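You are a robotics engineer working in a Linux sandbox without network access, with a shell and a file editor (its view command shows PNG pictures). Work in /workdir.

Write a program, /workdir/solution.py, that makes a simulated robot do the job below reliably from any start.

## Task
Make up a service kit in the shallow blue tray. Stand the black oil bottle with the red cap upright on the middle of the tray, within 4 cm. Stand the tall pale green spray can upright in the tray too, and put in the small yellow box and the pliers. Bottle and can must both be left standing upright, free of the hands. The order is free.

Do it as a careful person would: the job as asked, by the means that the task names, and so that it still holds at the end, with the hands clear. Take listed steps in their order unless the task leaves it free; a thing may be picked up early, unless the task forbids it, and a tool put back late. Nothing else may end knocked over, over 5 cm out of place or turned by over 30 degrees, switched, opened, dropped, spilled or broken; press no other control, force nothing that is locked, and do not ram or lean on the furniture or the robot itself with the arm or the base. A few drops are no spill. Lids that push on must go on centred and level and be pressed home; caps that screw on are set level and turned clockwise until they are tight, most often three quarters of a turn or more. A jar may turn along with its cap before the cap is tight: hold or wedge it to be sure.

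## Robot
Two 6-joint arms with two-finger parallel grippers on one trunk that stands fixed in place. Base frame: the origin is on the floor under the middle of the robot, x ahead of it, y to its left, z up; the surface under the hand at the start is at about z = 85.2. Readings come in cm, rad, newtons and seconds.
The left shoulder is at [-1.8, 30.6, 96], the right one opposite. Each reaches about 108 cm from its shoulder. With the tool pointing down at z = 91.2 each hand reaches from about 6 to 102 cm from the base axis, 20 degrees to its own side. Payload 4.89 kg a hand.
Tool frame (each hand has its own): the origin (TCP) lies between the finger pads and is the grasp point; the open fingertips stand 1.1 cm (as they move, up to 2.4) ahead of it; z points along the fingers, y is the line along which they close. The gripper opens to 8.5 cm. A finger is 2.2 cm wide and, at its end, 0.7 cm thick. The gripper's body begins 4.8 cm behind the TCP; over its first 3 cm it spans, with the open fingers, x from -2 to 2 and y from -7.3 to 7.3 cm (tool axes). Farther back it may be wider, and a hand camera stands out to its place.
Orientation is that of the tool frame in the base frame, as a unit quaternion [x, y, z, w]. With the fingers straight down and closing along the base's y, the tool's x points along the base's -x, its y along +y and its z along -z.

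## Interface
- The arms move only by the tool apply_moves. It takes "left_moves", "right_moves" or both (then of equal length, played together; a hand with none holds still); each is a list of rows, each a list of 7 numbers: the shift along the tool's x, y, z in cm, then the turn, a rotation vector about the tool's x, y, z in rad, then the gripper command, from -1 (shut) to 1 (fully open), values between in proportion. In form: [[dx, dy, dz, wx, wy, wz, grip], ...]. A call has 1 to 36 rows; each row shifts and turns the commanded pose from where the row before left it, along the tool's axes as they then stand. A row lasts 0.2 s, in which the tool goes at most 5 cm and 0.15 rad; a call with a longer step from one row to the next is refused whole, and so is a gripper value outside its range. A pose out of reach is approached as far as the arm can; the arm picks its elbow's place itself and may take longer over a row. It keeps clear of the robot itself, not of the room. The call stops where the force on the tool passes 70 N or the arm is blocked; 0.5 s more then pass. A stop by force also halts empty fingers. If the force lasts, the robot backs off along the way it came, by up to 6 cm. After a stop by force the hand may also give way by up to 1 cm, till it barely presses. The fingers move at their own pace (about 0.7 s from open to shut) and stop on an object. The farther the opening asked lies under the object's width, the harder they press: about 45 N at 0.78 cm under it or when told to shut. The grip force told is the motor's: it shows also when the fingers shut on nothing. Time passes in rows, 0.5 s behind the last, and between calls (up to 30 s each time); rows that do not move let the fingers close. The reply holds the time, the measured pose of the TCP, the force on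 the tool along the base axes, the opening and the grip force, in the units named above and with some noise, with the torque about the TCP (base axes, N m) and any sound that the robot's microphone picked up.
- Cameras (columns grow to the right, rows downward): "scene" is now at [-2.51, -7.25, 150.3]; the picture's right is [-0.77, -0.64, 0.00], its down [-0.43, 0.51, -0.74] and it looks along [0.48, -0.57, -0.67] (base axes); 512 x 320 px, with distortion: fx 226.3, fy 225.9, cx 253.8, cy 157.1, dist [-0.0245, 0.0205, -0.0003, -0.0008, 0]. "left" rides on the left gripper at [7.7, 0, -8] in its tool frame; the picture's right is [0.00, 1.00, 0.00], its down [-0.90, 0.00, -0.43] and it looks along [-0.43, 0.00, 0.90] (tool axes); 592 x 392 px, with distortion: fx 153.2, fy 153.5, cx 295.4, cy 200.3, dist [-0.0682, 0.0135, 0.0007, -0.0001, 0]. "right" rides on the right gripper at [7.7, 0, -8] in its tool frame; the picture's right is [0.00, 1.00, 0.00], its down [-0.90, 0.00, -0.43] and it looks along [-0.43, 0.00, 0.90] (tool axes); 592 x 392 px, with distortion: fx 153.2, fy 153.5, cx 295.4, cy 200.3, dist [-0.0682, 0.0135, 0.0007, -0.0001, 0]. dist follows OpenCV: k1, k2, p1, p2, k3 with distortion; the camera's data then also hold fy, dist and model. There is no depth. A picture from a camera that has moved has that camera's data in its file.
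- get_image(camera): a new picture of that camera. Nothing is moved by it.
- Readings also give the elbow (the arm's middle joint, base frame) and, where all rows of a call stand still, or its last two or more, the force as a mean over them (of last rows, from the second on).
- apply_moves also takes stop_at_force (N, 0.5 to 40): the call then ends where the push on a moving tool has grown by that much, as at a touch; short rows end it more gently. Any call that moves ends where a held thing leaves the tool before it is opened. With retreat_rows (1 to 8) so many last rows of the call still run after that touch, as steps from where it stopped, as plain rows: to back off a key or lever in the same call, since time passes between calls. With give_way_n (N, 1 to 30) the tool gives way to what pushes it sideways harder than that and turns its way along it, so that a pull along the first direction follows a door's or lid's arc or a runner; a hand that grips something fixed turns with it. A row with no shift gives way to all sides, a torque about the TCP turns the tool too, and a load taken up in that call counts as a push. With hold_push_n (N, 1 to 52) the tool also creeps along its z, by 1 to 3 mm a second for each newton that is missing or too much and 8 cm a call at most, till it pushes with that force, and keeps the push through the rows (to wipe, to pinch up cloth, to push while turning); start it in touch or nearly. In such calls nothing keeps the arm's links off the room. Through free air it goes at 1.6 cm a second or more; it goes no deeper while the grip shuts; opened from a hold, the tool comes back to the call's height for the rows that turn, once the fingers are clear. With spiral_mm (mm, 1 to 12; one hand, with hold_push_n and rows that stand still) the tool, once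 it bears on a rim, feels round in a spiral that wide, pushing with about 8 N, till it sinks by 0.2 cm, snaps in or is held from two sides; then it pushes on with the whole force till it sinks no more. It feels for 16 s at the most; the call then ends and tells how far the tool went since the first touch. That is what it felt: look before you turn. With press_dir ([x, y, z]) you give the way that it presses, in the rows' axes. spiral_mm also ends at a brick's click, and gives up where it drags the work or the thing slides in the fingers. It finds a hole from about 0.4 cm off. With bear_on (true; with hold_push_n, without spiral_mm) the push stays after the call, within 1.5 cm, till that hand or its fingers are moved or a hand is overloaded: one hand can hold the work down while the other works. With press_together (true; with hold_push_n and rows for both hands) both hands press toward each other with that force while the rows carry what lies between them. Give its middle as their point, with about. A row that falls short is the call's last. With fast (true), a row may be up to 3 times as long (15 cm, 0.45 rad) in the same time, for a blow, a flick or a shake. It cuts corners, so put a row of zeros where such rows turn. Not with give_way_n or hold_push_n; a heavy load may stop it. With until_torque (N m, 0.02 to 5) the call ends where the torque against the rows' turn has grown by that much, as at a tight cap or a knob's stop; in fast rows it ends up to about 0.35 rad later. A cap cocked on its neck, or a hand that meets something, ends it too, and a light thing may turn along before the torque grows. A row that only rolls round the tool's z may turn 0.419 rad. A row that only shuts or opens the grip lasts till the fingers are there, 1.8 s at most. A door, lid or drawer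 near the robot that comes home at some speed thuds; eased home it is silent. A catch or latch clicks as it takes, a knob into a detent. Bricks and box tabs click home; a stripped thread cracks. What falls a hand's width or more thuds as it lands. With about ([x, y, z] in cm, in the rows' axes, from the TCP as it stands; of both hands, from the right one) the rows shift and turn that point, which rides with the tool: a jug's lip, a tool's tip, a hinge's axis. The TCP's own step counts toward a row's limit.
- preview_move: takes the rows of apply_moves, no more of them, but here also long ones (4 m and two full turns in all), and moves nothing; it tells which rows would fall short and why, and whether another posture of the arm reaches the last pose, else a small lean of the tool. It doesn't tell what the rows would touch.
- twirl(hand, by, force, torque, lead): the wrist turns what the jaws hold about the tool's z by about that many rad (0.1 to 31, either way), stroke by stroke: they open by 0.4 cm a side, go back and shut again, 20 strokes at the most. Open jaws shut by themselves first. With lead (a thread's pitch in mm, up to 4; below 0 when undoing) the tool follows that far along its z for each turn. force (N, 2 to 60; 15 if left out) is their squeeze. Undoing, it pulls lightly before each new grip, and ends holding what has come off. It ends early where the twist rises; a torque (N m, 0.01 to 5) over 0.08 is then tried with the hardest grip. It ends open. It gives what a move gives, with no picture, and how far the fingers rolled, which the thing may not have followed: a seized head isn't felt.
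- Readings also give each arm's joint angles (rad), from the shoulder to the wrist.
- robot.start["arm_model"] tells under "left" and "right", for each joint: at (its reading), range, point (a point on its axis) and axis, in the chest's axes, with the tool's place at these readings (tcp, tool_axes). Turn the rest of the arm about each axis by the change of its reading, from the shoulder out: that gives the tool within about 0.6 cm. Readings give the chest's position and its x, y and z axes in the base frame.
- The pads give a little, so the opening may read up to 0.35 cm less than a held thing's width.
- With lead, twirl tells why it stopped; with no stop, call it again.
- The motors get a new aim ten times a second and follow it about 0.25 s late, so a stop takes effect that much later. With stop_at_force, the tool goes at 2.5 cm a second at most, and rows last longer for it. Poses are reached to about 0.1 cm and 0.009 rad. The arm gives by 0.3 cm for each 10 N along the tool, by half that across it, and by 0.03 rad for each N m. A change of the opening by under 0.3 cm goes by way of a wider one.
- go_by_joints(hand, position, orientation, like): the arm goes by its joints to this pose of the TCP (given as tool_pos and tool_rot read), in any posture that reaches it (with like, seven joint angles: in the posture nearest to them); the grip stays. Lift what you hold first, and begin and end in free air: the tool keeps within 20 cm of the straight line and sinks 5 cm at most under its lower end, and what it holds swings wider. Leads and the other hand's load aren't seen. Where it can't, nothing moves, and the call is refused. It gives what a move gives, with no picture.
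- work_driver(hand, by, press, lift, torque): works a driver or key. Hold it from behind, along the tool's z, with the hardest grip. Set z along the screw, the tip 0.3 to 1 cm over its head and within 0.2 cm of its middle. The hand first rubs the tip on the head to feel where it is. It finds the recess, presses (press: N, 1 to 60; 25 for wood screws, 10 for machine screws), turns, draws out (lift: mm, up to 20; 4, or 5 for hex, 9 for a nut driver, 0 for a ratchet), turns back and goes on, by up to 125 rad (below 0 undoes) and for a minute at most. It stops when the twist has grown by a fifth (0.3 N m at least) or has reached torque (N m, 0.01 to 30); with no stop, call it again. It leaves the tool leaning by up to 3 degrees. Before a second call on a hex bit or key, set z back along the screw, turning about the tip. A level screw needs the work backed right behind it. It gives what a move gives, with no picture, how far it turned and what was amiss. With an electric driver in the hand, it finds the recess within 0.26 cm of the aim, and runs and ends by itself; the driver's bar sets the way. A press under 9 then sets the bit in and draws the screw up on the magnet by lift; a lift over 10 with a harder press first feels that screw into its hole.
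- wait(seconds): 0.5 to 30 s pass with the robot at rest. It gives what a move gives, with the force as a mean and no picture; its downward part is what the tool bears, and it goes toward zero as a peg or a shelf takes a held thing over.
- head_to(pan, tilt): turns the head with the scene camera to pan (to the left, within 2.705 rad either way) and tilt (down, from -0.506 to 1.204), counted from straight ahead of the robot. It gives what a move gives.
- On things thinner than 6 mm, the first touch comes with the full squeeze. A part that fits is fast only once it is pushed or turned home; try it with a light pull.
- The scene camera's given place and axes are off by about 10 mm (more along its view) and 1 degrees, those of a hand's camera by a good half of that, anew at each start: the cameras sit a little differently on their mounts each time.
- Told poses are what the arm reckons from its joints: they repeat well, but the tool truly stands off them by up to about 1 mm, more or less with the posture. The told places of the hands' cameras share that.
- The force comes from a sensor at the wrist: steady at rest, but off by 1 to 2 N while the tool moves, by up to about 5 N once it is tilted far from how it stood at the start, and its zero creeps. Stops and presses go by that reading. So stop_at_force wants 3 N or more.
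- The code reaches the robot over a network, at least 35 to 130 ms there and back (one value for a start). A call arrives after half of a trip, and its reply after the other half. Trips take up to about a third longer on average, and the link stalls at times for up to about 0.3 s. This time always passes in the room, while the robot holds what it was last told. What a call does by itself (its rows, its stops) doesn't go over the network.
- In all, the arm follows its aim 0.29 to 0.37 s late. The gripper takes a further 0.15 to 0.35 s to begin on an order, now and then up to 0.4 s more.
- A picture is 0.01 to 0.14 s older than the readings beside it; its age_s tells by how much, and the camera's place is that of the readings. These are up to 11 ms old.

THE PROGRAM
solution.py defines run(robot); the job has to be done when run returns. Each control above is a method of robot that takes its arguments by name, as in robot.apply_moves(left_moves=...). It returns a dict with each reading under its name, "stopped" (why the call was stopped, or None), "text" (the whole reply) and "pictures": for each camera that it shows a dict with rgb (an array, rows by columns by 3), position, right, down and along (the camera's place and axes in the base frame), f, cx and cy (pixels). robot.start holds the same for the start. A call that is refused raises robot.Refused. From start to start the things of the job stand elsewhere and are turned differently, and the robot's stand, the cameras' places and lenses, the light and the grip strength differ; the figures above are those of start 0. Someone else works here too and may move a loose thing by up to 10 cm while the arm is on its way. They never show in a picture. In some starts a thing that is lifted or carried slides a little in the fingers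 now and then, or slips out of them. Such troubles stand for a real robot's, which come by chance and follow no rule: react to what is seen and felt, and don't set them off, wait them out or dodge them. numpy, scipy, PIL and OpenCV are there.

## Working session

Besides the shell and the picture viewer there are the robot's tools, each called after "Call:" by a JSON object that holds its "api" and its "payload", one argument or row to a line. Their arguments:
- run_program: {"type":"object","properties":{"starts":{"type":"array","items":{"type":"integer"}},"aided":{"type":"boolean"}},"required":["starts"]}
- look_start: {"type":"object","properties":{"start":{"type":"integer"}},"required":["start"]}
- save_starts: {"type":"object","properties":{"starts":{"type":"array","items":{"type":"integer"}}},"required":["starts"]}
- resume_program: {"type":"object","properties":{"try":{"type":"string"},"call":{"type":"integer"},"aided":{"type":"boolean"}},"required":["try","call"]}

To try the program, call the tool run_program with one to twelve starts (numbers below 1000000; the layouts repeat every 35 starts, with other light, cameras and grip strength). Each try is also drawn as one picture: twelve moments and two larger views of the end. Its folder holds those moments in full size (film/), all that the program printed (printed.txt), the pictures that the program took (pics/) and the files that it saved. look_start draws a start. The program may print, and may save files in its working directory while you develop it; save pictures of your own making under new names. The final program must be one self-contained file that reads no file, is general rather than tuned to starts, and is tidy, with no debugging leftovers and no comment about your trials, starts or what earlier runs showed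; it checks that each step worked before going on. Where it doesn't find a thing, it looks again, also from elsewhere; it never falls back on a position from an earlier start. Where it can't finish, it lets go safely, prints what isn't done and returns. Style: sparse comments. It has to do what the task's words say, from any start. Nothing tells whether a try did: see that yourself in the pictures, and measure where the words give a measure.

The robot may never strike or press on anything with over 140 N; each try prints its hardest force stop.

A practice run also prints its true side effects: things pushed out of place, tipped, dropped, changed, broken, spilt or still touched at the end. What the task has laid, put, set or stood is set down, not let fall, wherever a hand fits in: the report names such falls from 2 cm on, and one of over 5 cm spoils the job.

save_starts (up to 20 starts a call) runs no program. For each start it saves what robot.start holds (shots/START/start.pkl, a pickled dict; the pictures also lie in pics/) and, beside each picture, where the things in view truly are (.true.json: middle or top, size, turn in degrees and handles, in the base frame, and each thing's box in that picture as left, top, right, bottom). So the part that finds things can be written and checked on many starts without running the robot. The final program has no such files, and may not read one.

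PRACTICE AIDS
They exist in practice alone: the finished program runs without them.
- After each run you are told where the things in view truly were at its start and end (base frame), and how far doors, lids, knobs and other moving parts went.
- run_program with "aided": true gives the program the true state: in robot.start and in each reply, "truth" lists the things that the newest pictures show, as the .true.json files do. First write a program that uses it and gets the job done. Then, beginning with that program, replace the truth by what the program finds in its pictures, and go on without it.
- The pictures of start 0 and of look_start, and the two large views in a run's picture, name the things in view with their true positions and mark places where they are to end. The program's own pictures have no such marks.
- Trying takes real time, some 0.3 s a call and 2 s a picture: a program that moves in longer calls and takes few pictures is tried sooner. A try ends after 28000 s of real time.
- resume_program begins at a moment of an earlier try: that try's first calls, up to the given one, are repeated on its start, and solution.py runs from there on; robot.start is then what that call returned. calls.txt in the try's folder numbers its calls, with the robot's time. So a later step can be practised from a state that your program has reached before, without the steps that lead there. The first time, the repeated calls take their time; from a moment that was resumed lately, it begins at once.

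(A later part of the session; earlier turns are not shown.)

```bash
cd /workdir && cat src/g_job.py
```

```text
# ---------------------------------------------------------------- the job

SURE = {"tray": 0.6, "bottle": 0.6, "can": 0.8, "box": 0.6, "pliers": 0.8}


class Trouble(Exception):
    pass


class Job:
    def __init__(self, robot):
        self.robot, self.state = robot, dict(robot.start)
        pictures = robot.start["pictures"]
        self.cameras = {name: Camera(pictures[name], self.tool(name) if name in HANDS else None) for name in pictures}
        self.room = Room({hand: Arm(hand, robot.start) for hand in HANDS}, {hand: self.cameras[hand].mount.p for hand in HANDS})
        self.views = [View(self.cameras[name], pictures[name], FULL_OPEN) for name in pictures]
        self.asked = dict.fromkeys(HANDS, FULL_OPEN)
        self.hand = self.held = self.apparent = None
        self.droop = self.tare = 0.0
        self.doubted, self.dropped = set(), set()
        self.known_free = np.concatenate([np.c_[points[:, :2], radii + 8] for points, radii in map(self.body, HANDS)]
                                         + [[(*arm.base[:2], 26) for arm in self.room.arms.values()]])

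    # ---- moving

    def tool(self, hand=None):
        hand = hand or self.hand
        return Pose(np.array(self.state[f"{hand}_tool_pos"], float), Rotation.from_quat(self.state[f"{hand}_tool_rot"]).as_matrix())

    def opening(self, hand=None):
        return float(np.clip(self.state[f"{hand or self.hand}_opening"], 0, FULL_OPEN))

    def grip(self, hand=None):
        return Grip(hand or self.hand, self.opening(hand), self.held, self.droop)

    def upward_force(self):
        return self.state[f"{self.hand}_ft_force"][2]

    def body(self, hand):
        return self.room.body(self.grip(hand), self.tool(hand))[2:]

    def play(self, rows, hand=None, **options):
        hand = hand or self.hand
        rows = [[*map(float, row), 2 * self.asked[hand] / FULL_OPEN - 1] for row in rows]
        self.state.update(self.robot.apply_moves(**{f"{hand}_moves": rows}, **options))
        return self.state["stopped"]

    def follow(self, legs, speed=4.0, spin=0.13, hand=None, **options):
        """Moves along the legs. Returns why it was stopped, if it was."""
        calls = [[]]
        for leg in legs:
            for piece in pieces(leg, len(leg.p) * 24 / (len(timed(leg, speed, spin).p) + 1)):
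                poses = timed(piece, speed, spin)
                if len(calls[-1]) + len(poses.p) > 36:
                    calls.append([])
                calls[-1] += [nth(poses, i) for i in range(len(poses.p))]
        for call in filter(None, calls):
            poses = stack([self.tool(hand)] + call)
            steps = compose(invert(nth(poses, slice(-1))), nth(poses, slice(1, None)))
            stopped = self.play(np.c_[steps.p, Rotation.from_matrix(steps.R).as_rotvec()], hand, **options)
            if stopped:
                return stopped
            if np.linalg.norm(self.tool(hand).p - call[-1].p) > 1.5:
                return "the arm fell short"
        return None

    def move(self, legs, **options):
        stopped = self.follow(legs, **options)
        if stopped:
            raise Trouble(stopped)

        self.asked[self.hand] = opening
        self.play(np.zeros((3, 6)))

    # ---- looking

    def look(self, name=None):
        name = name or self.hand
        picture = self.robot.get_image(camera=name)["pictures"][name]
        return View(self.cameras[name], picture, self.opening(name) if name in HANDS else None)

    def level(self, points):
        inside = False
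        if "tray" in self.room.things:
            x, y, _ = np.moveaxis((points - self.room.things["tray"].p) @ self.room.things["tray"].R, -1, 0)
            inside = outline_distance(x, y, *TRAY_HALF, TRAY_CORNER) < -1
        return np.where(inside, TRAY_FLOOR, BENCH + 0 * points[..., 0])

    def middle(self):
        return np.mean([pose.p for pose in self.room.things.values()], 0)

    def refence(self):
        discs = [self.known_free, np.reshape([(*pose.p[:2], 15) for pose in self.room.things.values()], (-1, 3))]
        if self.room.clutter:
            discs.append(np.c_[self.room.clutter.bench, np.full(len(self.room.clutter.bench), 5)])
        self.room.fence(np.concatenate(discs))

    def find(self, name, views, middle, reach, lying=False):
        if name == "pliers":
            return locate_pliers(views, self.level, middle, reach)
        return locate(name, views, self.level if name != "tray" else lambda p: BENCH,
                      lambda p: p[0] > 10 and np.linalg.norm((p - middle)[:2]) < reach, lying)

    def take_stock(self, views):
        things = self.room.things
        for name in PARTS:
            found = self.find(name, views, *((things["tray"].p, 70) if "tray" in things else (np.zeros(3), 135)))
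            if found and found.score > SURE[name]:
                things[name] = found.pose
        if self.hand and self.cameras[self.hand].calibrated:
            found = self.find("pliers", views, self.middle(), 50)
            if found.score > SURE["pliers"]:
                things["pliers"] = found.pose
        self.refence()

    def prepare(self):
        """Gets a first idea of where the work is, picks the nearer hand, and takes the other one out of its way."""
        self.take_stock(self.views)
        for pan in (0.0, -0.7, 0.7, -1.4, 1.4):
            if len(self.room.things) < 2:
                self.state.update(self.robot.head_to(pan=pan, tilt=0.75))
                self.views.append(self.look("scene"))
                self.take_stock(self.views)
        if not self.room.things:
            raise Trouble("none of the things is in sight")
        self.hand = min(HANDS, key=lambda hand: np.linalg.norm(self.room.arms[hand].base - self.middle()))
        for hand in HANDS:
            tool = self.tool(hand)
            self.follow([line(tool, shifted(tool, max(BENCH + 39 - tool.p[2], 0) * UP))], hand=hand)
        for hand in set(HANDS) - {self.hand}:
            arm = self.room.arms[hand]
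            self.follow([line(self.tool(hand), Pose(arm.base + [36, 12, 28] * arm.mirror, self.tool(hand).R))], hand=hand)
            self.room.resting[hand] = self.body(hand)

    def stereo_poses(self, tool):
        axes = tool.R @ self.cameras[self.hand].mount.R
        return [shifted(tool, -BASELINE * axes[..., 0]), shifted(tool, -BASELINE * axes[..., 1]), tool]

    def next_station(self, seen, focus, spread, stereo=False):
        """Goes to the clear place that adds most to what the views have shown around the focus points."""
        middle, camera = np.mean(focus, 0), self.cameras[self.hand]
        spots = np.concatenate([level_grid(middle, 54, 9, BENCH + height).reshape(-1, 3) for height in (0, 21)])
        weight = np.exp(-(np.linalg.norm((spots[:, None] - focus)[..., :2], axis=-1).min(1) / spread) ** 2)
        weight *= np.clip((spots[:, 0] - np.min(focus, 0)[0]) / 10 + 1, 0, 1)
        eyes = np.concatenate([level_grid(middle, 42, 7, BENCH + height).reshape(-1, 3) for height in (46, 52)])
        aims = np.concatenate([share * middle + (1 - share) * (eyes * [1, 1, 0] + BENCH * UP) for share in (0.2, 0.7)])
        tools, efforts = camera_poses(self.room, self.grip(), self.tool(), np.tile(eyes, (2, 1)), aims)

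        def sight(poses):
            rays = spots - poses.p[:, None]
            x, y = np.moveaxis(camera.project(rays @ poses.R), -1, 0) / np.reshape(camera.rays.shape[1::-1], (2, 1, 1))
            rays = unit(rays)
            return rays, np.clip((-rays[..., 2] - 0.4) * 4, 0, 1) * (np.abs(x - 0.5) < 0.42) * (y > 0.08) * (y < 0.62)

        rays, shown = sight(compose(tools, camera.mount))
        novelty, unlike = np.ones(shown.shape), np.ones(len(efforts))
        for view in seen:
            old_rays, old = sight(stack([view.pose]))
            novelty *= 1 - old * (0.3 + 0.7 * np.exp(-((rays - old_rays) ** 2).sum(-1) / 0.25))
            unlike = np.minimum(unlike, np.linalg.norm(tools.R[..., 1] - view.tool.R[:, 1], axis=1))
        gain = (shown * novelty) @ weight
        merit = gain / gain.max(initial=1e-9) + 0.3 * unlike * stereo - 0.02 * efforts
        for batch in np.array_split(np.argsort(-merit), 1 + len(merit) // 200):
            stops = self.stereo_poses(nth(tools, batch))[0 if stereo else 2:]
            for i in np.flatnonzero(np.min([self.room.clearance(self.grip(), poses) for poses in stops], 0) > 0.5)[:2]:
                legs, gap = self.room.route(self.grip(), self.tool(), nth(stops[0], i), BENCH + 34)
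                if gap > 0.4:
                    self.move(legs)
                    views = [self.look()]
                    for poses in stops[1:]:
                        self.move([line(self.tool(), nth(poses, i))])
                        views.append(self.look())
                    return views
        raise Trouble("no place to look from")

    def survey(self):
        """Looks the bench over from several sides: calibrates the camera, finds the things, maps the rest."""
        room, camera = self.room, self.cameras[self.hand]
        stations, mains = [], []
        while len(stations) < 5 or (len(room.things) < 5 and len(stations) < 9):
            focus = np.array([pose.p for pose in room.things.values()])
            stations.append(self.next_station(mains, focus, 22 if len(room.things) == 5 else 40, stereo=True))
            mains.append(stations[-1][-1])
            if len(stations) in (3, 5, 7):
                calibrate(camera, mains + [view for view in self.views if view.camera is camera], self.middle())
            self.take_stock(mains + [view for view in self.views if view.camera is camera or not camera.calibrated])
        clutter, arm = Clutter(self.middle()), room.arms[self.hand]
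        for station in stations:
            for view in station[:-1]:
                view.update()
            links = np.r_[arm.solve(station[-1].tool)[2], [arm.base]][::2]
            radii = np.r_[arm.RADII, 9][::2]
            clutter.add(station, lambda x: (room.to_things(x) < 2) | (np.linalg.norm(x[:, None] - links, axis=-1) < radii + 4).any(1)
                        | (np.linalg.norm(x - arm.base, axis=-1) < 15))
        clutter.settle(room.to_things)
        room.clutter = clutter
        self.refence()

    def search(self, names):
        """Looks for these things afresh, from more and more sides, till the views agree on where they are."""
        things, views, names = self.room.things, [], list(names)
        last = {name: things.get(name, things["tray"]).p for name in names}
        self.asked[self.hand] = FULL_OPEN
        while names and len(views) < 7:
            views += self.next_station(views, np.array([last[name] for name in names]), 10 + 3 * len(views))
            for name in names[:] if len(views) > 1 else ():
                found = self.find(name, views, last[name], min(8 * len(views), 36), lying=True)
                if found and found.score > SURE[name]:
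                    things[name] = found.pose
                    names.remove(name)
        for name in set(names) - {"tray"}:
            things.pop(name, None)
        self.doubted.clear()
        self.refence()

    def watch(self):
        """Takes a picture, and follows the things that it shows to have moved."""
        view, things = self.look(), self.room.things
        for name in (name for name in PARTS if name in things and not (self.held and name == self.held[0])):
            judge = edge_match if name == "tray" else lambda *args: agreement(*args)[0]
            score = judge(name, things[name], view)
            found = self.find(name, [view], things[name].p, 20, lying=True) if score < 0.5 else None
            if found and found.score > 0.4 and displacement(name, things[name], found.pose) > (3.0 if name == "tray" else 1.5):
                log("watch", name, score, judge(name, found.pose, view), found.pose.p)
                if judge(name, found.pose, view) > max(0.6, score + 0.25):
                    things[name] = found.pose
                    self.doubted.add(name)
        return view

    # ---- picking up

    def check_ahead(self):
        view = self.watch()
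        if self.doubted:
            raise Trouble(f"moved: {', '.join(sorted(self.doubted))}")
        return view

    def refit(self, name, view):
        """The thing's pose from close by."""
        old = self.room.things[name]
        if name == "pliers":
            pose, score = locate_pliers([view], self.level, old.p, 3)
        else:
            pose = fit(name, old, [view], rounds=3, trust=1.0 if name == "can" else 0.02)
            score = agreement(name, pose, view, max)[0]
        if name in ("bottle", "can") and lean_of(old.R) < 0.5:
            pose = Pose(pose.p, old.R)
        log("refit", name, score, pose.p - old.p, heading(pose.R @ old.R.T))
        if score < 0.45:
            self.doubted.add(name)
            raise Trouble(f"the {name} isn't where it was")
        return pose

    def reach_for(self, name, plan):
        """Goes to just short of the thing, looking on the way. Returns the pose in which to take hold."""
        for _ in range(3):
            self.asked[self.hand] = APPROACH[name]
            self.move(plan.legs[:2])
            for piece in pieces(plan.legs[2], 6):
                if len(plan.legs[2].p) > 3:
                    self.check_ahead()
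                self.move([piece], speed=2.5)
            pose = self.refit(name, self.check_ahead())
            change, self.room.things[name] = compose(pose, invert(self.room.things[name])), pose
            tool = compose(change, plan.tool)
            if np.linalg.norm(tool.p - plan.tool.p) < 1.0 and abs(heading(change.R)) < 0.15:
                self.move([line(self.tool(), backed(tool, HOVER))], speed=1.5)
                return tool
            plan = plan_pick(self.room, self.hand, self.tool(), name)
            if not plan:
                break
        raise Trouble(f"no way to take hold of the {name}")

    def pick(self, name, plan):
        tool = self.reach_for(name, plan)
        try:
            for by in (HOVER / 2, 0):
                self.move([line(self.tool(), backed(tool, by))], speed=1.0, stop_at_force=6)
                if np.linalg.norm(self.refit(name, self.check_ahead()).p - self.room.things[name].p) > 1.3:
                    raise Trouble(f"the {name} has moved")
            self.tare = self.upward_force()
            self.set_grip(0.0)
            log("grip", name, self.opening(), self.state[f"{self.hand}_grip_force"])
            if abs(self.opening() - WIDTH[name]) > 0.8:
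                raise Trouble(f"the fingers missed the {name}")
        except Trouble:
            self.doubted.add(name)
            self.let_go(name)
            raise
        pose = self.room.things[name]
        self.held = name, compose(invert(self.tool()), pose)
        if name != "pliers":
            self.apparent = compose(invert(self.tool()), fit(name, pose, [self.look()], ways=np.eye(6)[:3], trust=0.3))
        self.carry([line(self.tool(), shifted(self.tool(), UP))], speed=0.5)

    def let_go(self, name):
        self.set_grip(max(RELEASE[name], self.asked[self.hand]))
        self.held, self.droop = None, 0.0
        self.follow([line(self.tool(), backed(self.tool(), HOVER))], speed=1.5)

    # ---- setting down

    def carry(self, legs, **options):
        """Moves with the thing in the hand. Returns why it was stopped, if it was."""
        name, in_hand = self.held
        stopped = self.follow(legs, **options)
        self.room.things[name] = compose(self.tool(), in_hand)
        if "left the tool" in str(stopped) or self.opening() < WIDTH[name] - 1.0:
            spot = apply(self.room.things[name], np.array([MIDDLE[name]]))[0]
            self.room.things[name] = standing(*spot[:2], z=self.level(spot))
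            self.doubted.add(name)
            self.dropped.add(name)
            if self.opening() > 0.5 and self.tare - self.upward_force() > 1.8:
                self.lower()
            self.let_go(name)
            raise Trouble(f"the {name} slipped out")
        return stopped

    def lower(self):
        """Goes straight down till what hangs in the fingers bears on something."""
        self.follow([line(self.tool(), shifted(self.tool(), (BENCH + 2 - self.tool().p[2]) * UP))], speed=0.3, stop_at_force=4)

    def shifted_in_hand(self):
        """Looks at the held thing, and follows it if it has slid or swung in the fingers."""
        (name, in_hand), tool, view = self.held, self.tool(), self.watch()
        if name == "pliers":
            last, self.droop = self.droop, droop_of(in_hand, view) or self.droop
            return abs(self.droop - last) > 0.2
        slide = slide_of(name, compose(tool, self.apparent), view) * -UP @ tool.R
        self.held, self.apparent = (name, shifted(in_hand, slide)), shifted(self.apparent, slide)
        return slide.any()

    def set_down(self, plan, early):
        """Carries out the plan and lets go. False if something changed on the way, or the touch came too early."""
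        name = self.held[0]
        log("carry", plan.gap, plan.tool.p, plan.legs[1].p[0, 2] - plan.tool.p[2])
        for piece in (piece for leg in plan.legs for piece in pieces(leg, 9)):
            stopped = self.carry([piece], speed=2.5, spin=0.1)
            if self.shifted_in_hand() or self.doubted or stopped:
                return False
        path = join([descent(self.grip(), plan.tool), stack([shifted(plan.tool, -3.5 * UP)])])
        self.carry([path], speed=0.5 if self.droop else 0.25, stop_at_force=8 if self.droop else 4)
        log("down", self.tool().p - plan.tool.p)
        if self.tool().p[2] > plan.tool.p[2] + early:
            self.carry([line(self.tool(), shifted(self.tool(), 1.5 * UP))], speed=1.0)
            return False
        self.room.things[name] = compose(plan.tool, self.held[1])
        self.dropped.discard(name)
        self.let_go(name)
        self.watch()
        return True

    def place(self, name, origin):
        """Sets the held thing down in the tray, or else back where it came from."""
        for attempt in range(10):
            self.shifted_in_hand()
            self.doubted.clear()
            plan = plan_carry(self.room, self.grip(), self.tool()) if attempt < 7 else None
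            if plan and plan.gap > -1.5:
                if self.set_down(plan, 0.8 if attempt < 2 else 2.8):
                    return
                continue
            plan = plan_to(self.room, self.grip(), self.tool(), compose(origin, invert(self.held[1])))
            if not plan or self.set_down(plan, 4.0):
                break
        if self.held:
            self.lower()
            self.let_go(name)
        self.doubted.add(name)
        raise Trouble(f"no way to set the {name} down in the tray")

    # ---- the whole

    def undone(self):
        return [name for name in ORDER if name in self.dropped or not is_done(name, self.room.things)]

    def next_plan(self, least_gap):
        options = []
        for name in sorted(self.undone(), key=lambda name: len(self.room.failed[name]) // 3):
            plan = name in self.room.things and plan_pick(self.room, self.hand, self.tool(), name)
            if plan:
                options.append((plan.gap, name, plan))
                if plan.gap > 0.2:
                    break
        log("options", [(n, round(g, 1), np.round(p.tool.R[:, 2], 1).tolist()) for g, n, p in options])
        return max(options)[1:] if options and max(options)[0] > least_gap else (None, None)

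    def work(self):
        self.prepare()
        self.survey()
        if "tray" not in self.room.things:
            raise Trouble("the tray is nowhere to be seen")
        dead_ends = 0
        for _ in range(20):
            try:
                log("things", {n: np.round([*p.p, heading(p.R), lean_of(p.R)], 2).tolist() for n, p in self.room.things.items()})
                if self.doubted:
                    self.search(self.doubted)
                if not self.undone():
                    self.search(self.room.things)
                    if not self.undone():
                        return
                name, plan = self.next_plan(-0.3 - 0.6 * dead_ends)
                if plan:
                    self.room.failed[name].append(plan.tool.R)
                    self.pick(name, plan)
                    self.room.failed[name].pop()
                    self.place(name, compose(shifted(self.tool(), -UP), self.held[1]))
                elif dead_ends < 3:
                    dead_ends += 1
                    self.doubted.update(self.undone())
                else:
                    break
            except Trouble as trouble:
                log("TROUBLE", trouble)
        raise Trouble("no way to go on")

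    def withdraw(self):
        if self.held:
            self.lower()
            self.let_go(self.held[0])
        if self.hand:
            top = self.room.arms[self.hand].raised(self.tool(), max(ABOVE_ALL - self.tool().p[2], 0))
            self.follow([line(self.tool(), top)], speed=1.0, stop_at_force=10)


def run(robot):
    job = Job(robot)
    try:
        job.work()
    except (Trouble, robot.Refused) as trouble:
        print(f"Stopped: {trouble}.")
        job.withdraw()
    log("things", {n: np.round([*p.p, heading(p.R), lean_of(p.R)], 2).tolist() for n, p in job.room.things.items()})
    undone = job.undone()
    print(f"Not set down in the tray as asked: {', '.join(undone)}." if undone else "The kit is complete.")
```

```bash
cd /workdir && cat src/c_camera.py src/d_map.py
```

```text
# ---------------------------------------------------------------- cameras

class Camera:
    """A camera's told place on its hand, and the correction found for it."""

    def __init__(self, picture, tool=None):
        self.fix = np.zeros(6)
        self.calibrated, self.gains = False, []
        self.mount = None if tool is None else compose(invert(tool), told_pose(picture))
        self.matrix = np.array([[picture["f"], 0, picture["cx"]], [0, picture["fy"], picture["cy"]], [0, 0, 1.0]])
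        self.dist = np.array(picture["dist"], float)
        rows, columns = picture["rgb"].shape[:2]
        self.rays = self.unproject(np.dstack(np.meshgrid(np.arange(columns), np.arange(rows))))

    def unproject(self, pixels):
        pixels = np.asarray(pixels, float)
        flat = cv2.undistortPointsIter(pixels.reshape(-1, 1, 2), self.matrix, self.dist, None, None, (3, 40, 1e-7))
        return np.concatenate([flat.reshape(pixels.shape), np.ones(pixels.shape[:-1] + (1,))], -1)

    def project(self, local):
        depth = np.maximum(local[..., 2], 0.05 * np.linalg.norm(local, axis=-1) + 1e-6)
        x, y = local[..., 0] / depth, local[..., 1] / depth
        k1, k2, p1, p2, k3 = self.dist
        r2 = x * x + y * y
        k = 1 + r2 * (k1 + r2 * (k2 + r2 * k3))
        u, v = x * k + 2 * p1 * x * y + p2 * (r2 + 2 * x * x), y * k + p1 * (r2 + 2 * y * y) + 2 * p2 * x * y
        return np.clip(np.stack([u, v], -1) * np.diag(self.matrix)[:2] + self.matrix[:2, 2], -9999, 9999)

    def correction(self, fix=None):
        fix = self.fix if fix is None else fix
        return Pose(fix[:3], turn(fix[3:]))


def told_pose(picture):
    R = np.array([picture["right"], picture["down"], picture["along"]], float).T
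    return Pose(np.array(picture["position"], float), Rotation.from_matrix(R).as_matrix())


def white_gains(image):
    """The gains that take out the colour cast that the dark greys show."""
    top, low = image.max(2), image.min(2)
    dark = (top < 60) & (top < 1.4 * low + 4)
    grey = np.median(image[dark], 0) + 2 if dark.sum() > 500 else np.ones(3)
    return np.float32(np.clip(grey.mean() / grey, 0.85, 1.18))


def colour_masks(r, g, b):
    return {
        "blue": (b - r > 0.27) & (g - r > 0.25 * (b - r)) & (g - r < 0.62 * (b - r)) & (b - r < 1.0) & (b > np.log(80)),
        "red": (r - g > 0.3) & (np.abs(g - b) < 0.3 * (r - g)) & (r > np.log(np.where(r - g > 0.65, 50, 90))),
        "yellow": (g - b > 0.4) & (np.abs(r - g) < 0.22 * (g - b)) & (g > np.log(55)),
        "green": (g - r > 0.04) & (g - b > 0.05) & (g - r < 0.35) & (g > np.log(85)),
        "purple": (r - g > 0.13) & (b - g > 0.15) & (np.abs(r - b) < 0.3) & (b > np.log(45)),
    }


class View:
    def __init__(self, camera, picture, opening=None):
        self.camera, self.opening = camera, opening
        self.rgb = np.ascontiguousarray(picture["rgb"])
        self.told = told_pose(picture)
        image = cv2.GaussianBlur(self.rgb.astype(np.float32), (0, 0), 0.7)
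        if not camera.calibrated:
            camera.gains.append(white_gains(image))
        self.logs = np.log(image * np.median(camera.gains, 0) + 10)
        self.masks = colour_masks(*np.moveaxis(self.logs, 2, 0))
        self.update()

    def update(self):
        self.pose = compose(self.told, self.camera.correction())
        self.free = np.ones(self.rgb.shape[:2], bool)
        if self.camera.mount is not None:
            self.tool = compose(self.told, invert(self.camera.mount))
            balls = hand_balls(self.opening, self.camera.mount.p)[:-2]
            self.free = ~self.covered(apply(self.tool, balls[:, :3]), balls[:, 3] + (0.2 if self.camera.calibrated else 0.8))
        self.inner = cv2.erode(self.free.view(np.uint8), np.ones((5, 5)), borderValue=0) > 0
        self.patches = {colour: cv2.connectedComponentsWithStats(np.uint8(mask & self.free), ltype=cv2.CV_16U)[1:]
                        for colour, mask in self.masks.items()}

    def local(self, points):
        return (points - self.pose.p) @ self.pose.R

    def project(self, points):
        return self.camera.project(self.local(points))

    def on_level(self, pixels, z):
        rays = self.camera.unproject(pixels) @ self.pose.R.T
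        return self.pose.p + rays * ((z - self.pose.p[2]) / np.minimum(rays[..., 2], -1e-3))[..., None]

    def covered(self, points, radii):
        """The pixels that show any of these balls."""
        rays, mask = unit(self.camera.rays[::2, ::2]), False
        for middle, radius in zip(self.local(points), radii):
            far = np.linalg.norm(middle)
            if far > radius:
                mask = mask | (rays @ middle > np.sqrt(far ** 2 - radius ** 2))
        return cv2.resize(np.uint8(mask), self.rgb.shape[1::-1], interpolation=cv2.INTER_NEAREST) > 0

    def sample(self, image, points):
        """The image's values at these points, and whether they are in sight."""
        at = np.atleast_3d(self.project(points).reshape(points.shape[0], -1, 2)).astype(np.float32)
        values = cv2.remap(image, at, None, cv2.INTER_LINEAR, borderMode=cv2.BORDER_REPLICATE)
        seen = cv2.remap(self.free.view(np.uint8), at, None, cv2.INTER_NEAREST) > 0
        return values.reshape(points.shape[:-1] + image.shape[2:]), seen.reshape(points.shape[:-1])

    def silhouette(self, points):
        """The pixels within the convex outline of these points."""
        mask = np.zeros(self.rgb.shape[:2], np.uint8)
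        local = self.local(points)
        local = local[local[:, 2] > 0.15 * np.linalg.norm(local, axis=1)]
        if len(local) > 2:
            hull = cv2.convexHull(np.float32(local[:, :2] / local[:, 2:]))[:, 0]
            edge = np.linspace(hull, np.roll(hull, -1, 0), 8, axis=1).reshape(-1, 2)
            cv2.fillPoly(mask, [np.int32(self.camera.project(np.c_[edge, np.ones(len(edge))]) * 8)], 1, shift=3)
        return mask > 0


def level_grid(middle, half, step, z):
    a = np.arange(-half, half, step)
    return np.stack(np.meshgrid(middle[0] + a, middle[1] + a, [z], indexing="ij"), -1)[:, :, 0]


def log_grey(view):
    return np.log(cv2.GaussianBlur(view.rgb.astype(np.float32).mean(2), (0, 0), 0.6) + 12)


def matched_pixels(views, middle, step=0.25):
    """Corners matched between each pair of views, after laying the views onto the bench."""
    grid = level_grid(middle, 50, step, BENCH + 0.5)
    flat = []
    for view in views:
        image, seen = view.sample(log_grey(view), grid)
        image = np.uint8(np.clip(128 + 150 * (image - cv2.GaussianBlur(image, (0, 0), 6)), 0, 255))
        steep = unit(view.pose.p - grid)[..., 2] > 0.5
        flat.append((image, cv2.erode(np.uint8(seen & steep), np.ones((21, 21)))))
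    flow = dict(winSize=(21, 21), maxLevel=2, criteria=(3, 30, 0.01))
    for i, j in itertools.combinations(range(len(views)), 2):
        (a, free_a), (b, free_b) = flat[i], flat[j]
        corners = cv2.goodFeaturesToTrack(a, 150, 0.01, 9, mask=free_a & free_b, blockSize=9)
        if corners is None:
            continue
        there, found, _ = cv2.calcOpticalFlowPyrLK(a, b, corners, None, **flow)
        back, _, _ = cv2.calcOpticalFlowPyrLK(b, a, there, None, **flow)
        good = (found[:, 0] > 0) & (np.linalg.norm(back - corners, axis=2)[:, 0] < 0.4)
        for k in np.flatnonzero(good):
            patches = [cv2.getRectSubPix(image, (17, 17), tuple(map(float, at[k, 0]))) for image, at in ((a, corners), (b, there))]
            good[k] = cv2.matchTemplate(*patches, cv2.TM_CCOEFF_NORMED)[0, 0] > 0.8
        if good.sum() > 3:
            yield i, j, *(views[n].local(grid[0, 0] + np.c_[at[good, 0, ::-1] * step, np.zeros(good.sum())])
                          for n, at in ((i, corners), (j, there)))


def calibrate(camera, views, middle):
    """Finds how the camera truly sits on the hand, from views with the hand turned in different ways."""
    for _ in range(3):
        pairs = list(matched_pixels(views, middle))
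        if sum(len(pair[2]) for pair in pairs) < 50:
            return

        def on_bench(fix):
            """For each match: how far apart its two rays meet the bench, and how that would change with its height."""
            poses = [compose(view.told, camera.correction(fix)) for view in views]
            apart, slant = [], []
            for i, j, a, b in pairs:
                a, b = a @ poses[i].R.T, b @ poses[j].R.T
                a, b = a / a[:, 2:], b / b[:, 2:]
                apart.append(poses[i].p - poses[j].p + a * (BENCH + 0.1 - poses[i].p[2]) - b * (BENCH + 0.1 - poses[j].p[2]))
                slant.append(a - b)
            return np.concatenate(apart), np.concatenate(slant)

        slant = on_bench(camera.fix)[1]
        along = unit(slant) / np.hypot(0.12, 0.25 * np.linalg.norm(slant, axis=1, keepdims=True))
        across = np.cross(UP, unit(slant)) / 0.12

        def misses(fix):
            apart = on_bench(fix)[0]
            return np.r_[fix / np.repeat([0.6, 0.01], 3), (apart * along).sum(1), (apart * across).sum(1)]

        for scale in (4.0, 1.0):
            camera.fix = optimize.least_squares(misses, camera.fix, loss="cauchy", f_scale=scale, x_scale="jac").x
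        camera.calibrated = True
        for view in views:
            view.update()


# ---------------------------------------------------------------- everything else on the bench

BASELINE = 6.0


def stereo_ranges(main, other, rays, focal=150.0, search=80):
    """The range along each of the main view's rays; NaN where the two views don't match."""
    x = unit(other.pose.p - main.pose.p)
    y = unit(np.cross(main.pose.R[:, 2], x))
    R = np.c_[x, y, np.cross(x, y)]
    local = rays @ R
    at = local[..., :2] / local[..., 2:] * focal
    low, high = np.maximum(at.min((0, 1)), -340) - [search, 0], np.minimum(at.max((0, 1)), 340)
    u, v = np.meshgrid(np.arange(low[0], high[0]), np.arange(low[1], high[1]))
    plane = np.dstack([u, v, np.full(u.shape, focal)]) @ R.T
    (a, seen_a), (b, seen_b) = (view.sample(np.uint8(np.clip((view.logs - 2.9) * 95, 0, 255)), view.pose.p + plane)
                                for view in (main, other))
    matcher = cv2.StereoSGBM_create(0, search, 5, P1=600, P2=2400, disp12MaxDiff=1, preFilterCap=31, uniquenessRatio=10,
                                    speckleWindowSize=60, speckleRange=1, mode=cv2.STEREO_SGBM_MODE_HH4)
    shift = matcher.compute(a, b).astype(np.float32) / 16
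    columns = np.clip(np.arange(shift.shape[1]) - np.rint(shift).astype(int), 0, shift.shape[1] - 1)
    shift[~seen_a | ~np.take_along_axis(seen_b, columns, 1) | (shift < 2)] = np.nan
    shift = cv2.remap(shift, np.float32(at - low), None, cv2.INTER_NEAREST, borderValue=np.nan)
    return focal * np.linalg.norm(other.pose.p - main.pose.p) / shift / local[..., 2]


class Clutter:
    """A height map, in 1 cm cells, of what is neither the robot nor a thing of the job."""

    def __init__(self, middle, half=65, top=42):
        self.origin = np.array([middle[0] - half, middle[1] - half, BENCH - 3])
        self.cells = self.origin + np.moveaxis(np.mgrid[:2 * half, :2 * half, :top], 0, -1)
        self.solid, self.empty = np.zeros((2,) + self.cells.shape[:3], np.float32)

    def add(self, station, is_known):
        """Takes in a station's views: cells vote solid just behind the surface seen, and empty before it."""
        main = station[-1]
        rays = unit(main.camera.rays) @ main.pose.R.T
        one, other = (stereo_ranges(main, view, rays) for view in station[:-1])
        ranges = np.where(np.abs(1 / one - 1 / other) < 0.007 / BASELINE, (one + other) / 2, np.nan)
        valid = np.isfinite(ranges)
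        known = np.zeros(ranges.shape, np.float32)
        known[valid] = is_known(main.pose.p + rays[valid] * ranges[valid, None])
        at = np.float32(main.project(self.cells).reshape(len(self.cells), -1, 2))
        ranges, known = (cv2.remap(np.float32(image), at, None, cv2.INTER_NEAREST, borderValue=np.nan).reshape(self.solid.shape)
                         for image in (ranges, known))
        far = np.linalg.norm(self.cells - main.pose.p, axis=-1)
        weight = np.minimum(45 / far, 1.2) ** 2
        self.solid += weight * ((far > ranges - 0.5) & (far < ranges + 2.5) & (known == 0))
        self.empty += weight * (far < ranges - 0.7)

    def settle(self, things_distance):
        solid = (self.solid > 0.9) & (self.solid > self.empty)
        self.bench = self.cells[:, :, 0, :2][ndimage.binary_opening(solid[:, :, 1:5].any(2), np.ones((5, 5)))]
        solid[solid] = things_distance(self.cells[solid]) > 1.5
        solid[:, :, :6] = False
        labels = ndimage.label(solid)[0]
        solid &= np.bincount(labels.ravel())[labels] > 40
        steps = np.arange(solid.shape[2])
        self.heights = ndimage.grey_closing(ndimage.median_filter((solid * steps).max(2), 3), 3)
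        under = (steps <= self.heights[..., None]) & (self.heights > 0)[..., None]
        under[0, 0, 0] = True
        self.field = np.float32(ndimage.distance_transform_edt(~under) - ndimage.distance_transform_edt(under) + under - 0.5)

    def distance(self, points):
        at = points - self.origin
        within = np.clip(at, 0, np.array(self.field.shape) - 1)
        return ndimage.map_coordinates(self.field, np.moveaxis(within, -1, 0), order=1) + np.linalg.norm(at - within, axis=-1)
```

```bash
cd /workdir && cat src/d_find.py
```

```text
# ---------------------------------------------------------------- finding things

def dense(outline, n=4):
    return np.linspace(outline, np.roll(outline, -1, 0), n, endpoint=False, axis=1).reshape(-1, outline.shape[-1])


# the convex, coloured parts by which a thing is known
PARTS = {
    "tray": [("blue", np.r_[dense(ring(*TRAY_HALF, TRAY_CORNER, TRAY_HEIGHT - 0.2)), dense(ring(19.2, 11.7, 2.4, 0.1))])],
    "bottle": [("red", drum(1.97, 20.4, 22.6))],
    "can": [("purple", drum(1.33, 21.4, 23.4)), ("green", drum(3.15, 0.3, 18.7))],
    "box": [("yellow", np.array(list(itertools.product((-1.3, 1.3), (-1.5, 1.5), (0, 8.5)))))],
}
CAN_TOP = np.r_[drum(3.2, 18.3, 19.0), drum(1.4, 21.0, 23.6)]
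UPRIGHT = standing(0, 0, z=0)
LYING = {name: Pose(height * UP, turn([np.pi / 2, 0, 0])) for name, height in (("bottle", 2.9), ("can", 3.25), ("box", 1.45))}
SLACK = {"tray": 0.5, "bottle": 0.2, "can": 0.2, "box": 0.2}

Sighting = namedtuple("Sighting", "pose score")


def patch_at(view, colour, points):
    """The colour patch that lies where these points show, and the pixels that they should fill."""
    labels, stats, _ = view.patches[colour]
    shape = view.silhouette(points) & view.free
    overlap = np.bincount(labels[shape], minlength=len(stats))
    mine = overlap > 0.3 * np.minimum(stats[:, 4], shape.sum())
    mine[0] = False
    return mine[labels], shape


def edge_rays(view, patch):
    """Rays to the patch's convex edge, without the stretches where the hand or the picture's border cuts it."""
    contours = cv2.findContours(patch.view(np.uint8), cv2.RETR_EXTERNAL, cv2.CHAIN_APPROX_NONE)[0]
    if not contours:
        return np.zeros((0, 3))
    x, y = np.concatenate(contours)[:, 0].T
    rays = unit(view.camera.rays[y, x])
    on_edge = (outside_by(rays, rays) > -2.0 / view.camera.matrix[0, 0]) & view.inner[y, x]
    return rays[on_edge][::max(1, on_edge.sum() // 50)]


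def outside_by(rays, points):
    """The angle by which each ray passes outside the points' convex outline."""
    ahead = points[:, 2] > 0.15 * np.linalg.norm(points, axis=1)
    points = points[ahead] if ahead.sum() > 5 else points
    flat = np.c_[points[:, :2] / np.maximum(points[:, 2:], 0.1 * np.linalg.norm(points, axis=1, keepdims=True)), np.ones(len(points))]
    hull = flat[cv2.convexHull(np.float32(flat[:, :2]), returnPoints=False)[:, 0]]
    return (rays @ unit(np.cross(np.roll(hull, -1, 0), hull)).T).max(1)


def agreement(name, pose, view, combine=np.mean):
    """How well the picture shows the thing at this pose, and what share of it is in sight."""
    scores, shares = [], []
    for colour, points in PARTS[name]:
        points = apply(pose, points)
        patch, shape = patch_at(view, colour, points)
        if colour == "green":
            shape &= patch | ~(view.silhouette(apply(pose, CAN_TOP)) | view.masks["purple"])
        if shape.sum() > 12:
            scores.append((patch & shape).sum() / (patch | shape).sum())
        shares.append(view.sample(view.logs, points)[1].mean() * (shape.sum() > 12))
    return (combine(scores) if scores else 0.0), np.mean(shares)


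def edge_match(name, pose, view):
    """The share of the patch's edge that lies on the thing's outline."""
    colour, points = PARTS[name][0]
    points = apply(pose, points)
    rays, local = edge_rays(view, patch_at(view, colour, points)[0]), view.local(points)
    misses = np.abs(outside_by(rays, local) - 0.005) * np.linalg.norm(local.mean(0))
    return (misses < 0.7).sum() / max(len(rays), 15)


def displacement(name, one, other):
    """How far the thing's outline has moved between two poses."""
    points = PARTS[name][-1][1]
    return np.linalg.norm(apply(one, points)[:, None] - apply(other, points), axis=-1).min(1).max()


ON_LEVEL, ANY_WAY = np.eye(6)[[0, 1, 5]], np.eye(6)


def fit(name, pose, views, rounds=2, ways=ON_LEVEL, about=None, trust=0.02):
    """Moves the thing in these ways (rows of shift and turn) till its outlines lie on the patches' edges."""
    for scale in SLACK[name] * np.array([6.0, 2.0, 1.0])[-rounds:]:
        edges = [(view, points, edge_rays(view, patch_at(view, colour, apply(pose, points))[0]))
                 for view in views for colour, points in PARTS[name]]
        edges = [edge for edge in edges if len(edge[2]) > 5]
        middle = apply(pose, PARTS[name][0][1]).mean(0) if about is None else about

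        def moved(by):
            by = by[1:] @ ways
            R = turn(by[3:] / 10)
            return Pose(middle + by[:3] + R @ (pose.p - middle), R @ pose.R)

        def misses(by):
            out, there, blur = [trust * by[1:], 0.3 * by[:1]], moved(by), 0.005 + 0.005 * by[0]
            for view, points, rays in edges:
                local = view.local(apply(there, points))
                out.append((outside_by(rays, local) - blur) * np.linalg.norm(local.mean(0)))
            return np.concatenate(out)

        pose = moved(optimize.least_squares(misses, np.zeros(1 + len(ways)), loss="cauchy", f_scale=scale,
                                            jac=slopes(misses), max_nfev=12, ftol=1e-3).x)
    return pose


def slopes(function, step=0.02):
    return lambda x: (np.array([function(x + d) for d in step * np.eye(len(x))]) - function(x)).T / step


def guesses(name, view, rest, level):
    """A pose for each patch that has about the size of one of the thing's parts."""
    for colour, points in PARTS[name]:
        middle = apply(rest, points).mean(0)
        _, stats, centres = view.patches[colour]
        for area, centre in zip(stats[1:, 4], centres[1:]):
            if area < 10:
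                continue
            spot = view.on_level(centre, level(BENCH * UP) + middle[2])
            if np.linalg.norm(spot - view.pose.p) > 160:
                continue
            options = []
            for yaw in np.arange(12) * np.pi / 6:
                pose = compose(standing(*(spot - turn_z(yaw) @ middle)[:2], yaw, level(spot)), rest)
                shape = view.silhouette(apply(pose, points)) & view.free
                if not 0.2 < area / (shape.sum() + 1) < 2.2:
                    break
                options.append((agreement(name, pose, view)[0], yaw, pose))
                if rest is UPRIGHT and (name in ("bottle", "can") or yaw > 2.5):
                    break
            if options:
                yield max(options)[2]


def sightings(name, view, level, where, lying=False):
    for rest in (UPRIGHT, LYING[name]) if lying and name in LYING else (UPRIGHT,):
        for pose in guesses(name, view, rest, level):
            if where(pose.p):
                pose = fit(name, pose, [view], rounds=3)
                score, share = agreement(name, pose, view)
                if score > 0.4 and share > 0.3 and where(pose.p):
                    yield Sighting(pose, score)


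def locate(name, views, level, where, lying=False):
    """The pose that the views agree on best, or None."""
    found = [s.pose for view in views for s in sightings(name, view, level, where, lying)]
    if not found:
        return None
    table = np.array([[agreement(name, pose, view) for view in views] for pose in found])
    best = np.argmax(((table[..., 0] ** 2 - 0.1) * table[..., 1]).sum(1))
    backers = [view for view, (score, share) in zip(views, table[best]) if score > 0.3 and share > 0.2]
    pose = fit(name, found[best], backers)
    scores = np.array([agreement(name, pose, view) for view in views])
    return Sighting(turned_bottle(pose, views) if name == "bottle" else pose, (scores[:, 0] * scores[:, 1]).sum())


def turned_bottle(pose, views):
    """Turns the bottle about its cap till its pale labels and black sides are where the pictures show them."""
    pairs = []
    for side, half, low, high in ((1, 4.5, 2.5, 11.3), (-1, 4.7, 6.2, 15.3)):
        edges = [(x, z, 0, out) for x in np.linspace(-3.6, 3.6, 5) for z, out in ((low, -1.0), (high, 1.0))]
        edges += [(s * half, z, s * 0.5, 0) for s in (-1, 1) for z in np.linspace(low + 1, high - 1, 4)]
        pairs += [[(x - dx, side * 2.7, z - dz), (x + dx, side * 2.7, z + dz), (0, side, 0)] for x, z, dx, dz in edges]
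    on, off, normals = np.array(pairs).transpose(1, 0, 2)
    black = np.array([(s * x, y, z) for s in (-1, 1) for x, z in ((4.9, 15), (3.8, 17)) for y in (-1.7, 0, 1.7)])
    cap = apply(pose, np.array([[0, 0, 21.5]]))[0]
    spins = turn_z(np.arange(120) * np.pi / 60)
    poses = Pose(cap + spins @ (pose.p - cap), spins @ pose.R)
    on, off, black, normals = apply(poses, on), apply(poses, off), apply(poses, black), normals @ np.swapaxes(poses.R, 1, 2)
    total = np.zeros(len(spins))
    for view in views:
        (pale, seen), (dark, seen_too), (body, seen_body) = (view.sample(view.logs, points) for points in (on, off, black))
        facing = np.clip((unit(view.pose.p - on) * normals).sum(-1) * 5, 0, 1) * seen * seen_too
        total += (facing * np.clip(pale[..., 0] - dark[..., 0], -0.3, 0.8)).sum(1)
        total -= (seen_body * np.clip(body.max(-1) - np.log(70), 0, 0.4)).sum(1)
    return nth(poses, np.argmax(ndimage.gaussian_filter1d(total, 1.0, mode="wrap")))


SLEEVES = [np.array([[-4.8, 2.1], [-5.7, 2.45], [-6.6, 2.7], [-7.5, 2.9], [-8.4, 3.05], [-9.2, 3.05], [-10, 2.95]]),
           np.c_[np.linspace(-3.8, -8.5, 7), np.linspace(-1.7, -1.9, 7)]]
HEAD = np.array([(x, y) for x in (-0.6, 0.3, 1.2, 2.1) for y in (-0.6, 0, 0.6)] + [(3, 0), (3.8, 0)])
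HEAD_FLANKS = np.array([(x, y) for x in (-0.6, 0.7, 2, 3.3) for y in (-1.7, 1.7)] + [(5.2, 0), (-2, 0)])
OVERTURNED = Pose(1.2 * UP, turn([np.pi, 0, 0]))


def stencils(spread):
    """For each sleeve and the head: the map to look in, points on it and points beside it."""
    out = []
    for sleeve, angle in zip(SLEEVES, (-spread / 2, spread / 2)):
        R = turn_z(angle)[:2, :2]
        out.append((0, sleeve @ R.T, np.r_[sleeve + [0, 1.2], sleeve - [0, 1.2]] @ R.T))
    return out + [(1, HEAD, HEAD_FLANKS)]


def pliers_maps(views, grid, in_tray):
    """How much each cell stands out from its ground like a blue sleeve and like the steel head."""
    maps = []
    for view in views:
        logs, seen = view.sample(view.logs, grid)
        blue, light = logs[..., 2] - logs[..., 0], logs.mean(-1)
        blue, light = (a - cv2.medianBlur(np.uint8(np.clip(a * 60 + shift, 0, 255)), 17) / 60 + shift / 60
                       for a, shift in ((blue, 100), (light, -100)))
        pair = np.clip(np.where(in_tray, [-light, -blue], [blue, light]) / 0.35, 0, 1)
        maps.append(np.ma.masked_array(pair, [~seen | (unit(view.pose.p - grid)[..., 2] < 0.45)] * 2))
    return np.float32(np.ma.median(np.ma.stack(maps), 0).filled(0))


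def locate_pliers(views, level, middle, half, step=0.3):
    grid = level_grid(middle, half + 12, step, BENCH)
    grid[..., 2] = level(grid) + 0.7
    maps = pliers_maps(views, grid, grid[..., 2] > BENCH + 0.9)
    rough = np.array([cv2.GaussianBlur(layer, (0, 0), 0.8) for layer in maps])

    def score(sample, yaw, side, spread):
        R = turn_z(yaw)[:2, :2] * [1, side] / step
        one, other, head = (sample(layer, on @ R.T) - sample(layer, off @ R.T) for layer, on, off in stencils(spread))
        return np.minimum(one, other) + 0.25 * (one + other) + 0.5 * head - 0.2 * abs(spread)

    pad = int(12 / step)
    size = len(grid) - 2 * pad

    def everywhere(layer, offsets):
        return sum(rough[layer, i:i + size, j:j + size] for i, j in pad + np.rint(offsets).astype(int)) / len(offsets)

    peaks = []
    for yaw, side, spread in itertools.product(np.arange(60) * np.pi / 30, (1, -1), (0, 0.22, 0.44)):
        scores = score(everywhere, yaw, side, spread)
        peaks.append((scores.max(), *(pad + np.array(np.unravel_index(scores.argmax(), scores.shape))), yaw * 20, spread * 10, side))

    def polish(start, side):
        def cost(x):
            return -score(lambda layer, at: ndimage.map_coordinates(maps[layer], (x[:2] + at).T, order=1).mean(),
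                          x[2] / 20, side, np.clip(x[3] / 10, 0, 0.56))
        best = optimize.minimize(cost, start, method="Nelder-Mead",
                                 options=dict(initial_simplex=start + np.eye(5, 4), xatol=0.05, fatol=0.002))
        return (-best.fun, *best.x[:3], side)

    value, i, j, yaw, side = max(polish(np.array(peak[1:5]), peak[5]) for peak in sorted(peaks)[-5:])
    spot = grid[0, 0] + [i * step, j * step, 0]
    return Sighting(compose(standing(*spot[:2], yaw / 20, level(spot)), UPRIGHT if side > 0 else OVERTURNED), value)


def sagging(in_hand, droop):
    """The pliers' pose in the tool frame once their handles have swung down by that much."""
    pivot = apply(in_hand, np.array([[0, 0, 0.6]]))[0]
    R = turn(np.multiply.outer(droop, unit(np.cross(UP, in_hand.R[:, 0]))))
    return Pose(pivot + R @ (in_hand.p - pivot), R @ in_hand.R)


def droop_of(in_hand, view):
    """How far the held pliers' handles hang down; 0 if the picture doesn't tell."""
    droops = np.arange(0, 1.7, 0.07)
    poses = compose(view.tool, sagging(in_hand, droops))
    on = np.c_[np.concatenate(SLEEVES), np.full(14, 0.6)]
    ends = np.c_[[sleeve[-1] - [1.4, 0] for sleeve in SLEEVES], [0.6, 0.6]]

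    def contrast(on, off):
        (a, seen_a), (b, seen_b) = (view.sample(view.logs, apply(poses, points)) for points in (on, off))
        bluer, darker = (a - b) @ [-1, 0, 1], (b - a).mean(-1) * (a @ [-1, 0, 1] > 0.15)
        return np.clip(np.where(b @ [-1, 0, 1] > 0.3, darker, bluer) / 0.3, 0, 1) * seen_a * seen_b

    scores = np.minimum(contrast(on, on + [0, 1.1, 0]), contrast(on, on - [0, 1.1, 0])).mean(1)
    scores += 0.3 * contrast(on[[6, 13]], ends).mean(1)
    log("droop", droops[scores.argmax()], scores.max(), scores[:4].max())
    return droops[scores.argmax()] if scores.max() > max(0.45, scores[:4].max() + 0.3) else 0.0


def slide_of(name, pose, view):
    """How far the held thing shows lower than this pose."""
    drops = np.arange(0, 4.1, 0.25)
    scores = np.array([agreement(name, shifted(pose, -drop * UP), view)[0] for drop in drops])
    log("slide", name, drops[scores.argmax()], scores.max(), scores[:2].max())
    return drops[scores.argmax()] if scores.max() > max(0.35, scores[:2].max() + 0.04) else 0.0
```

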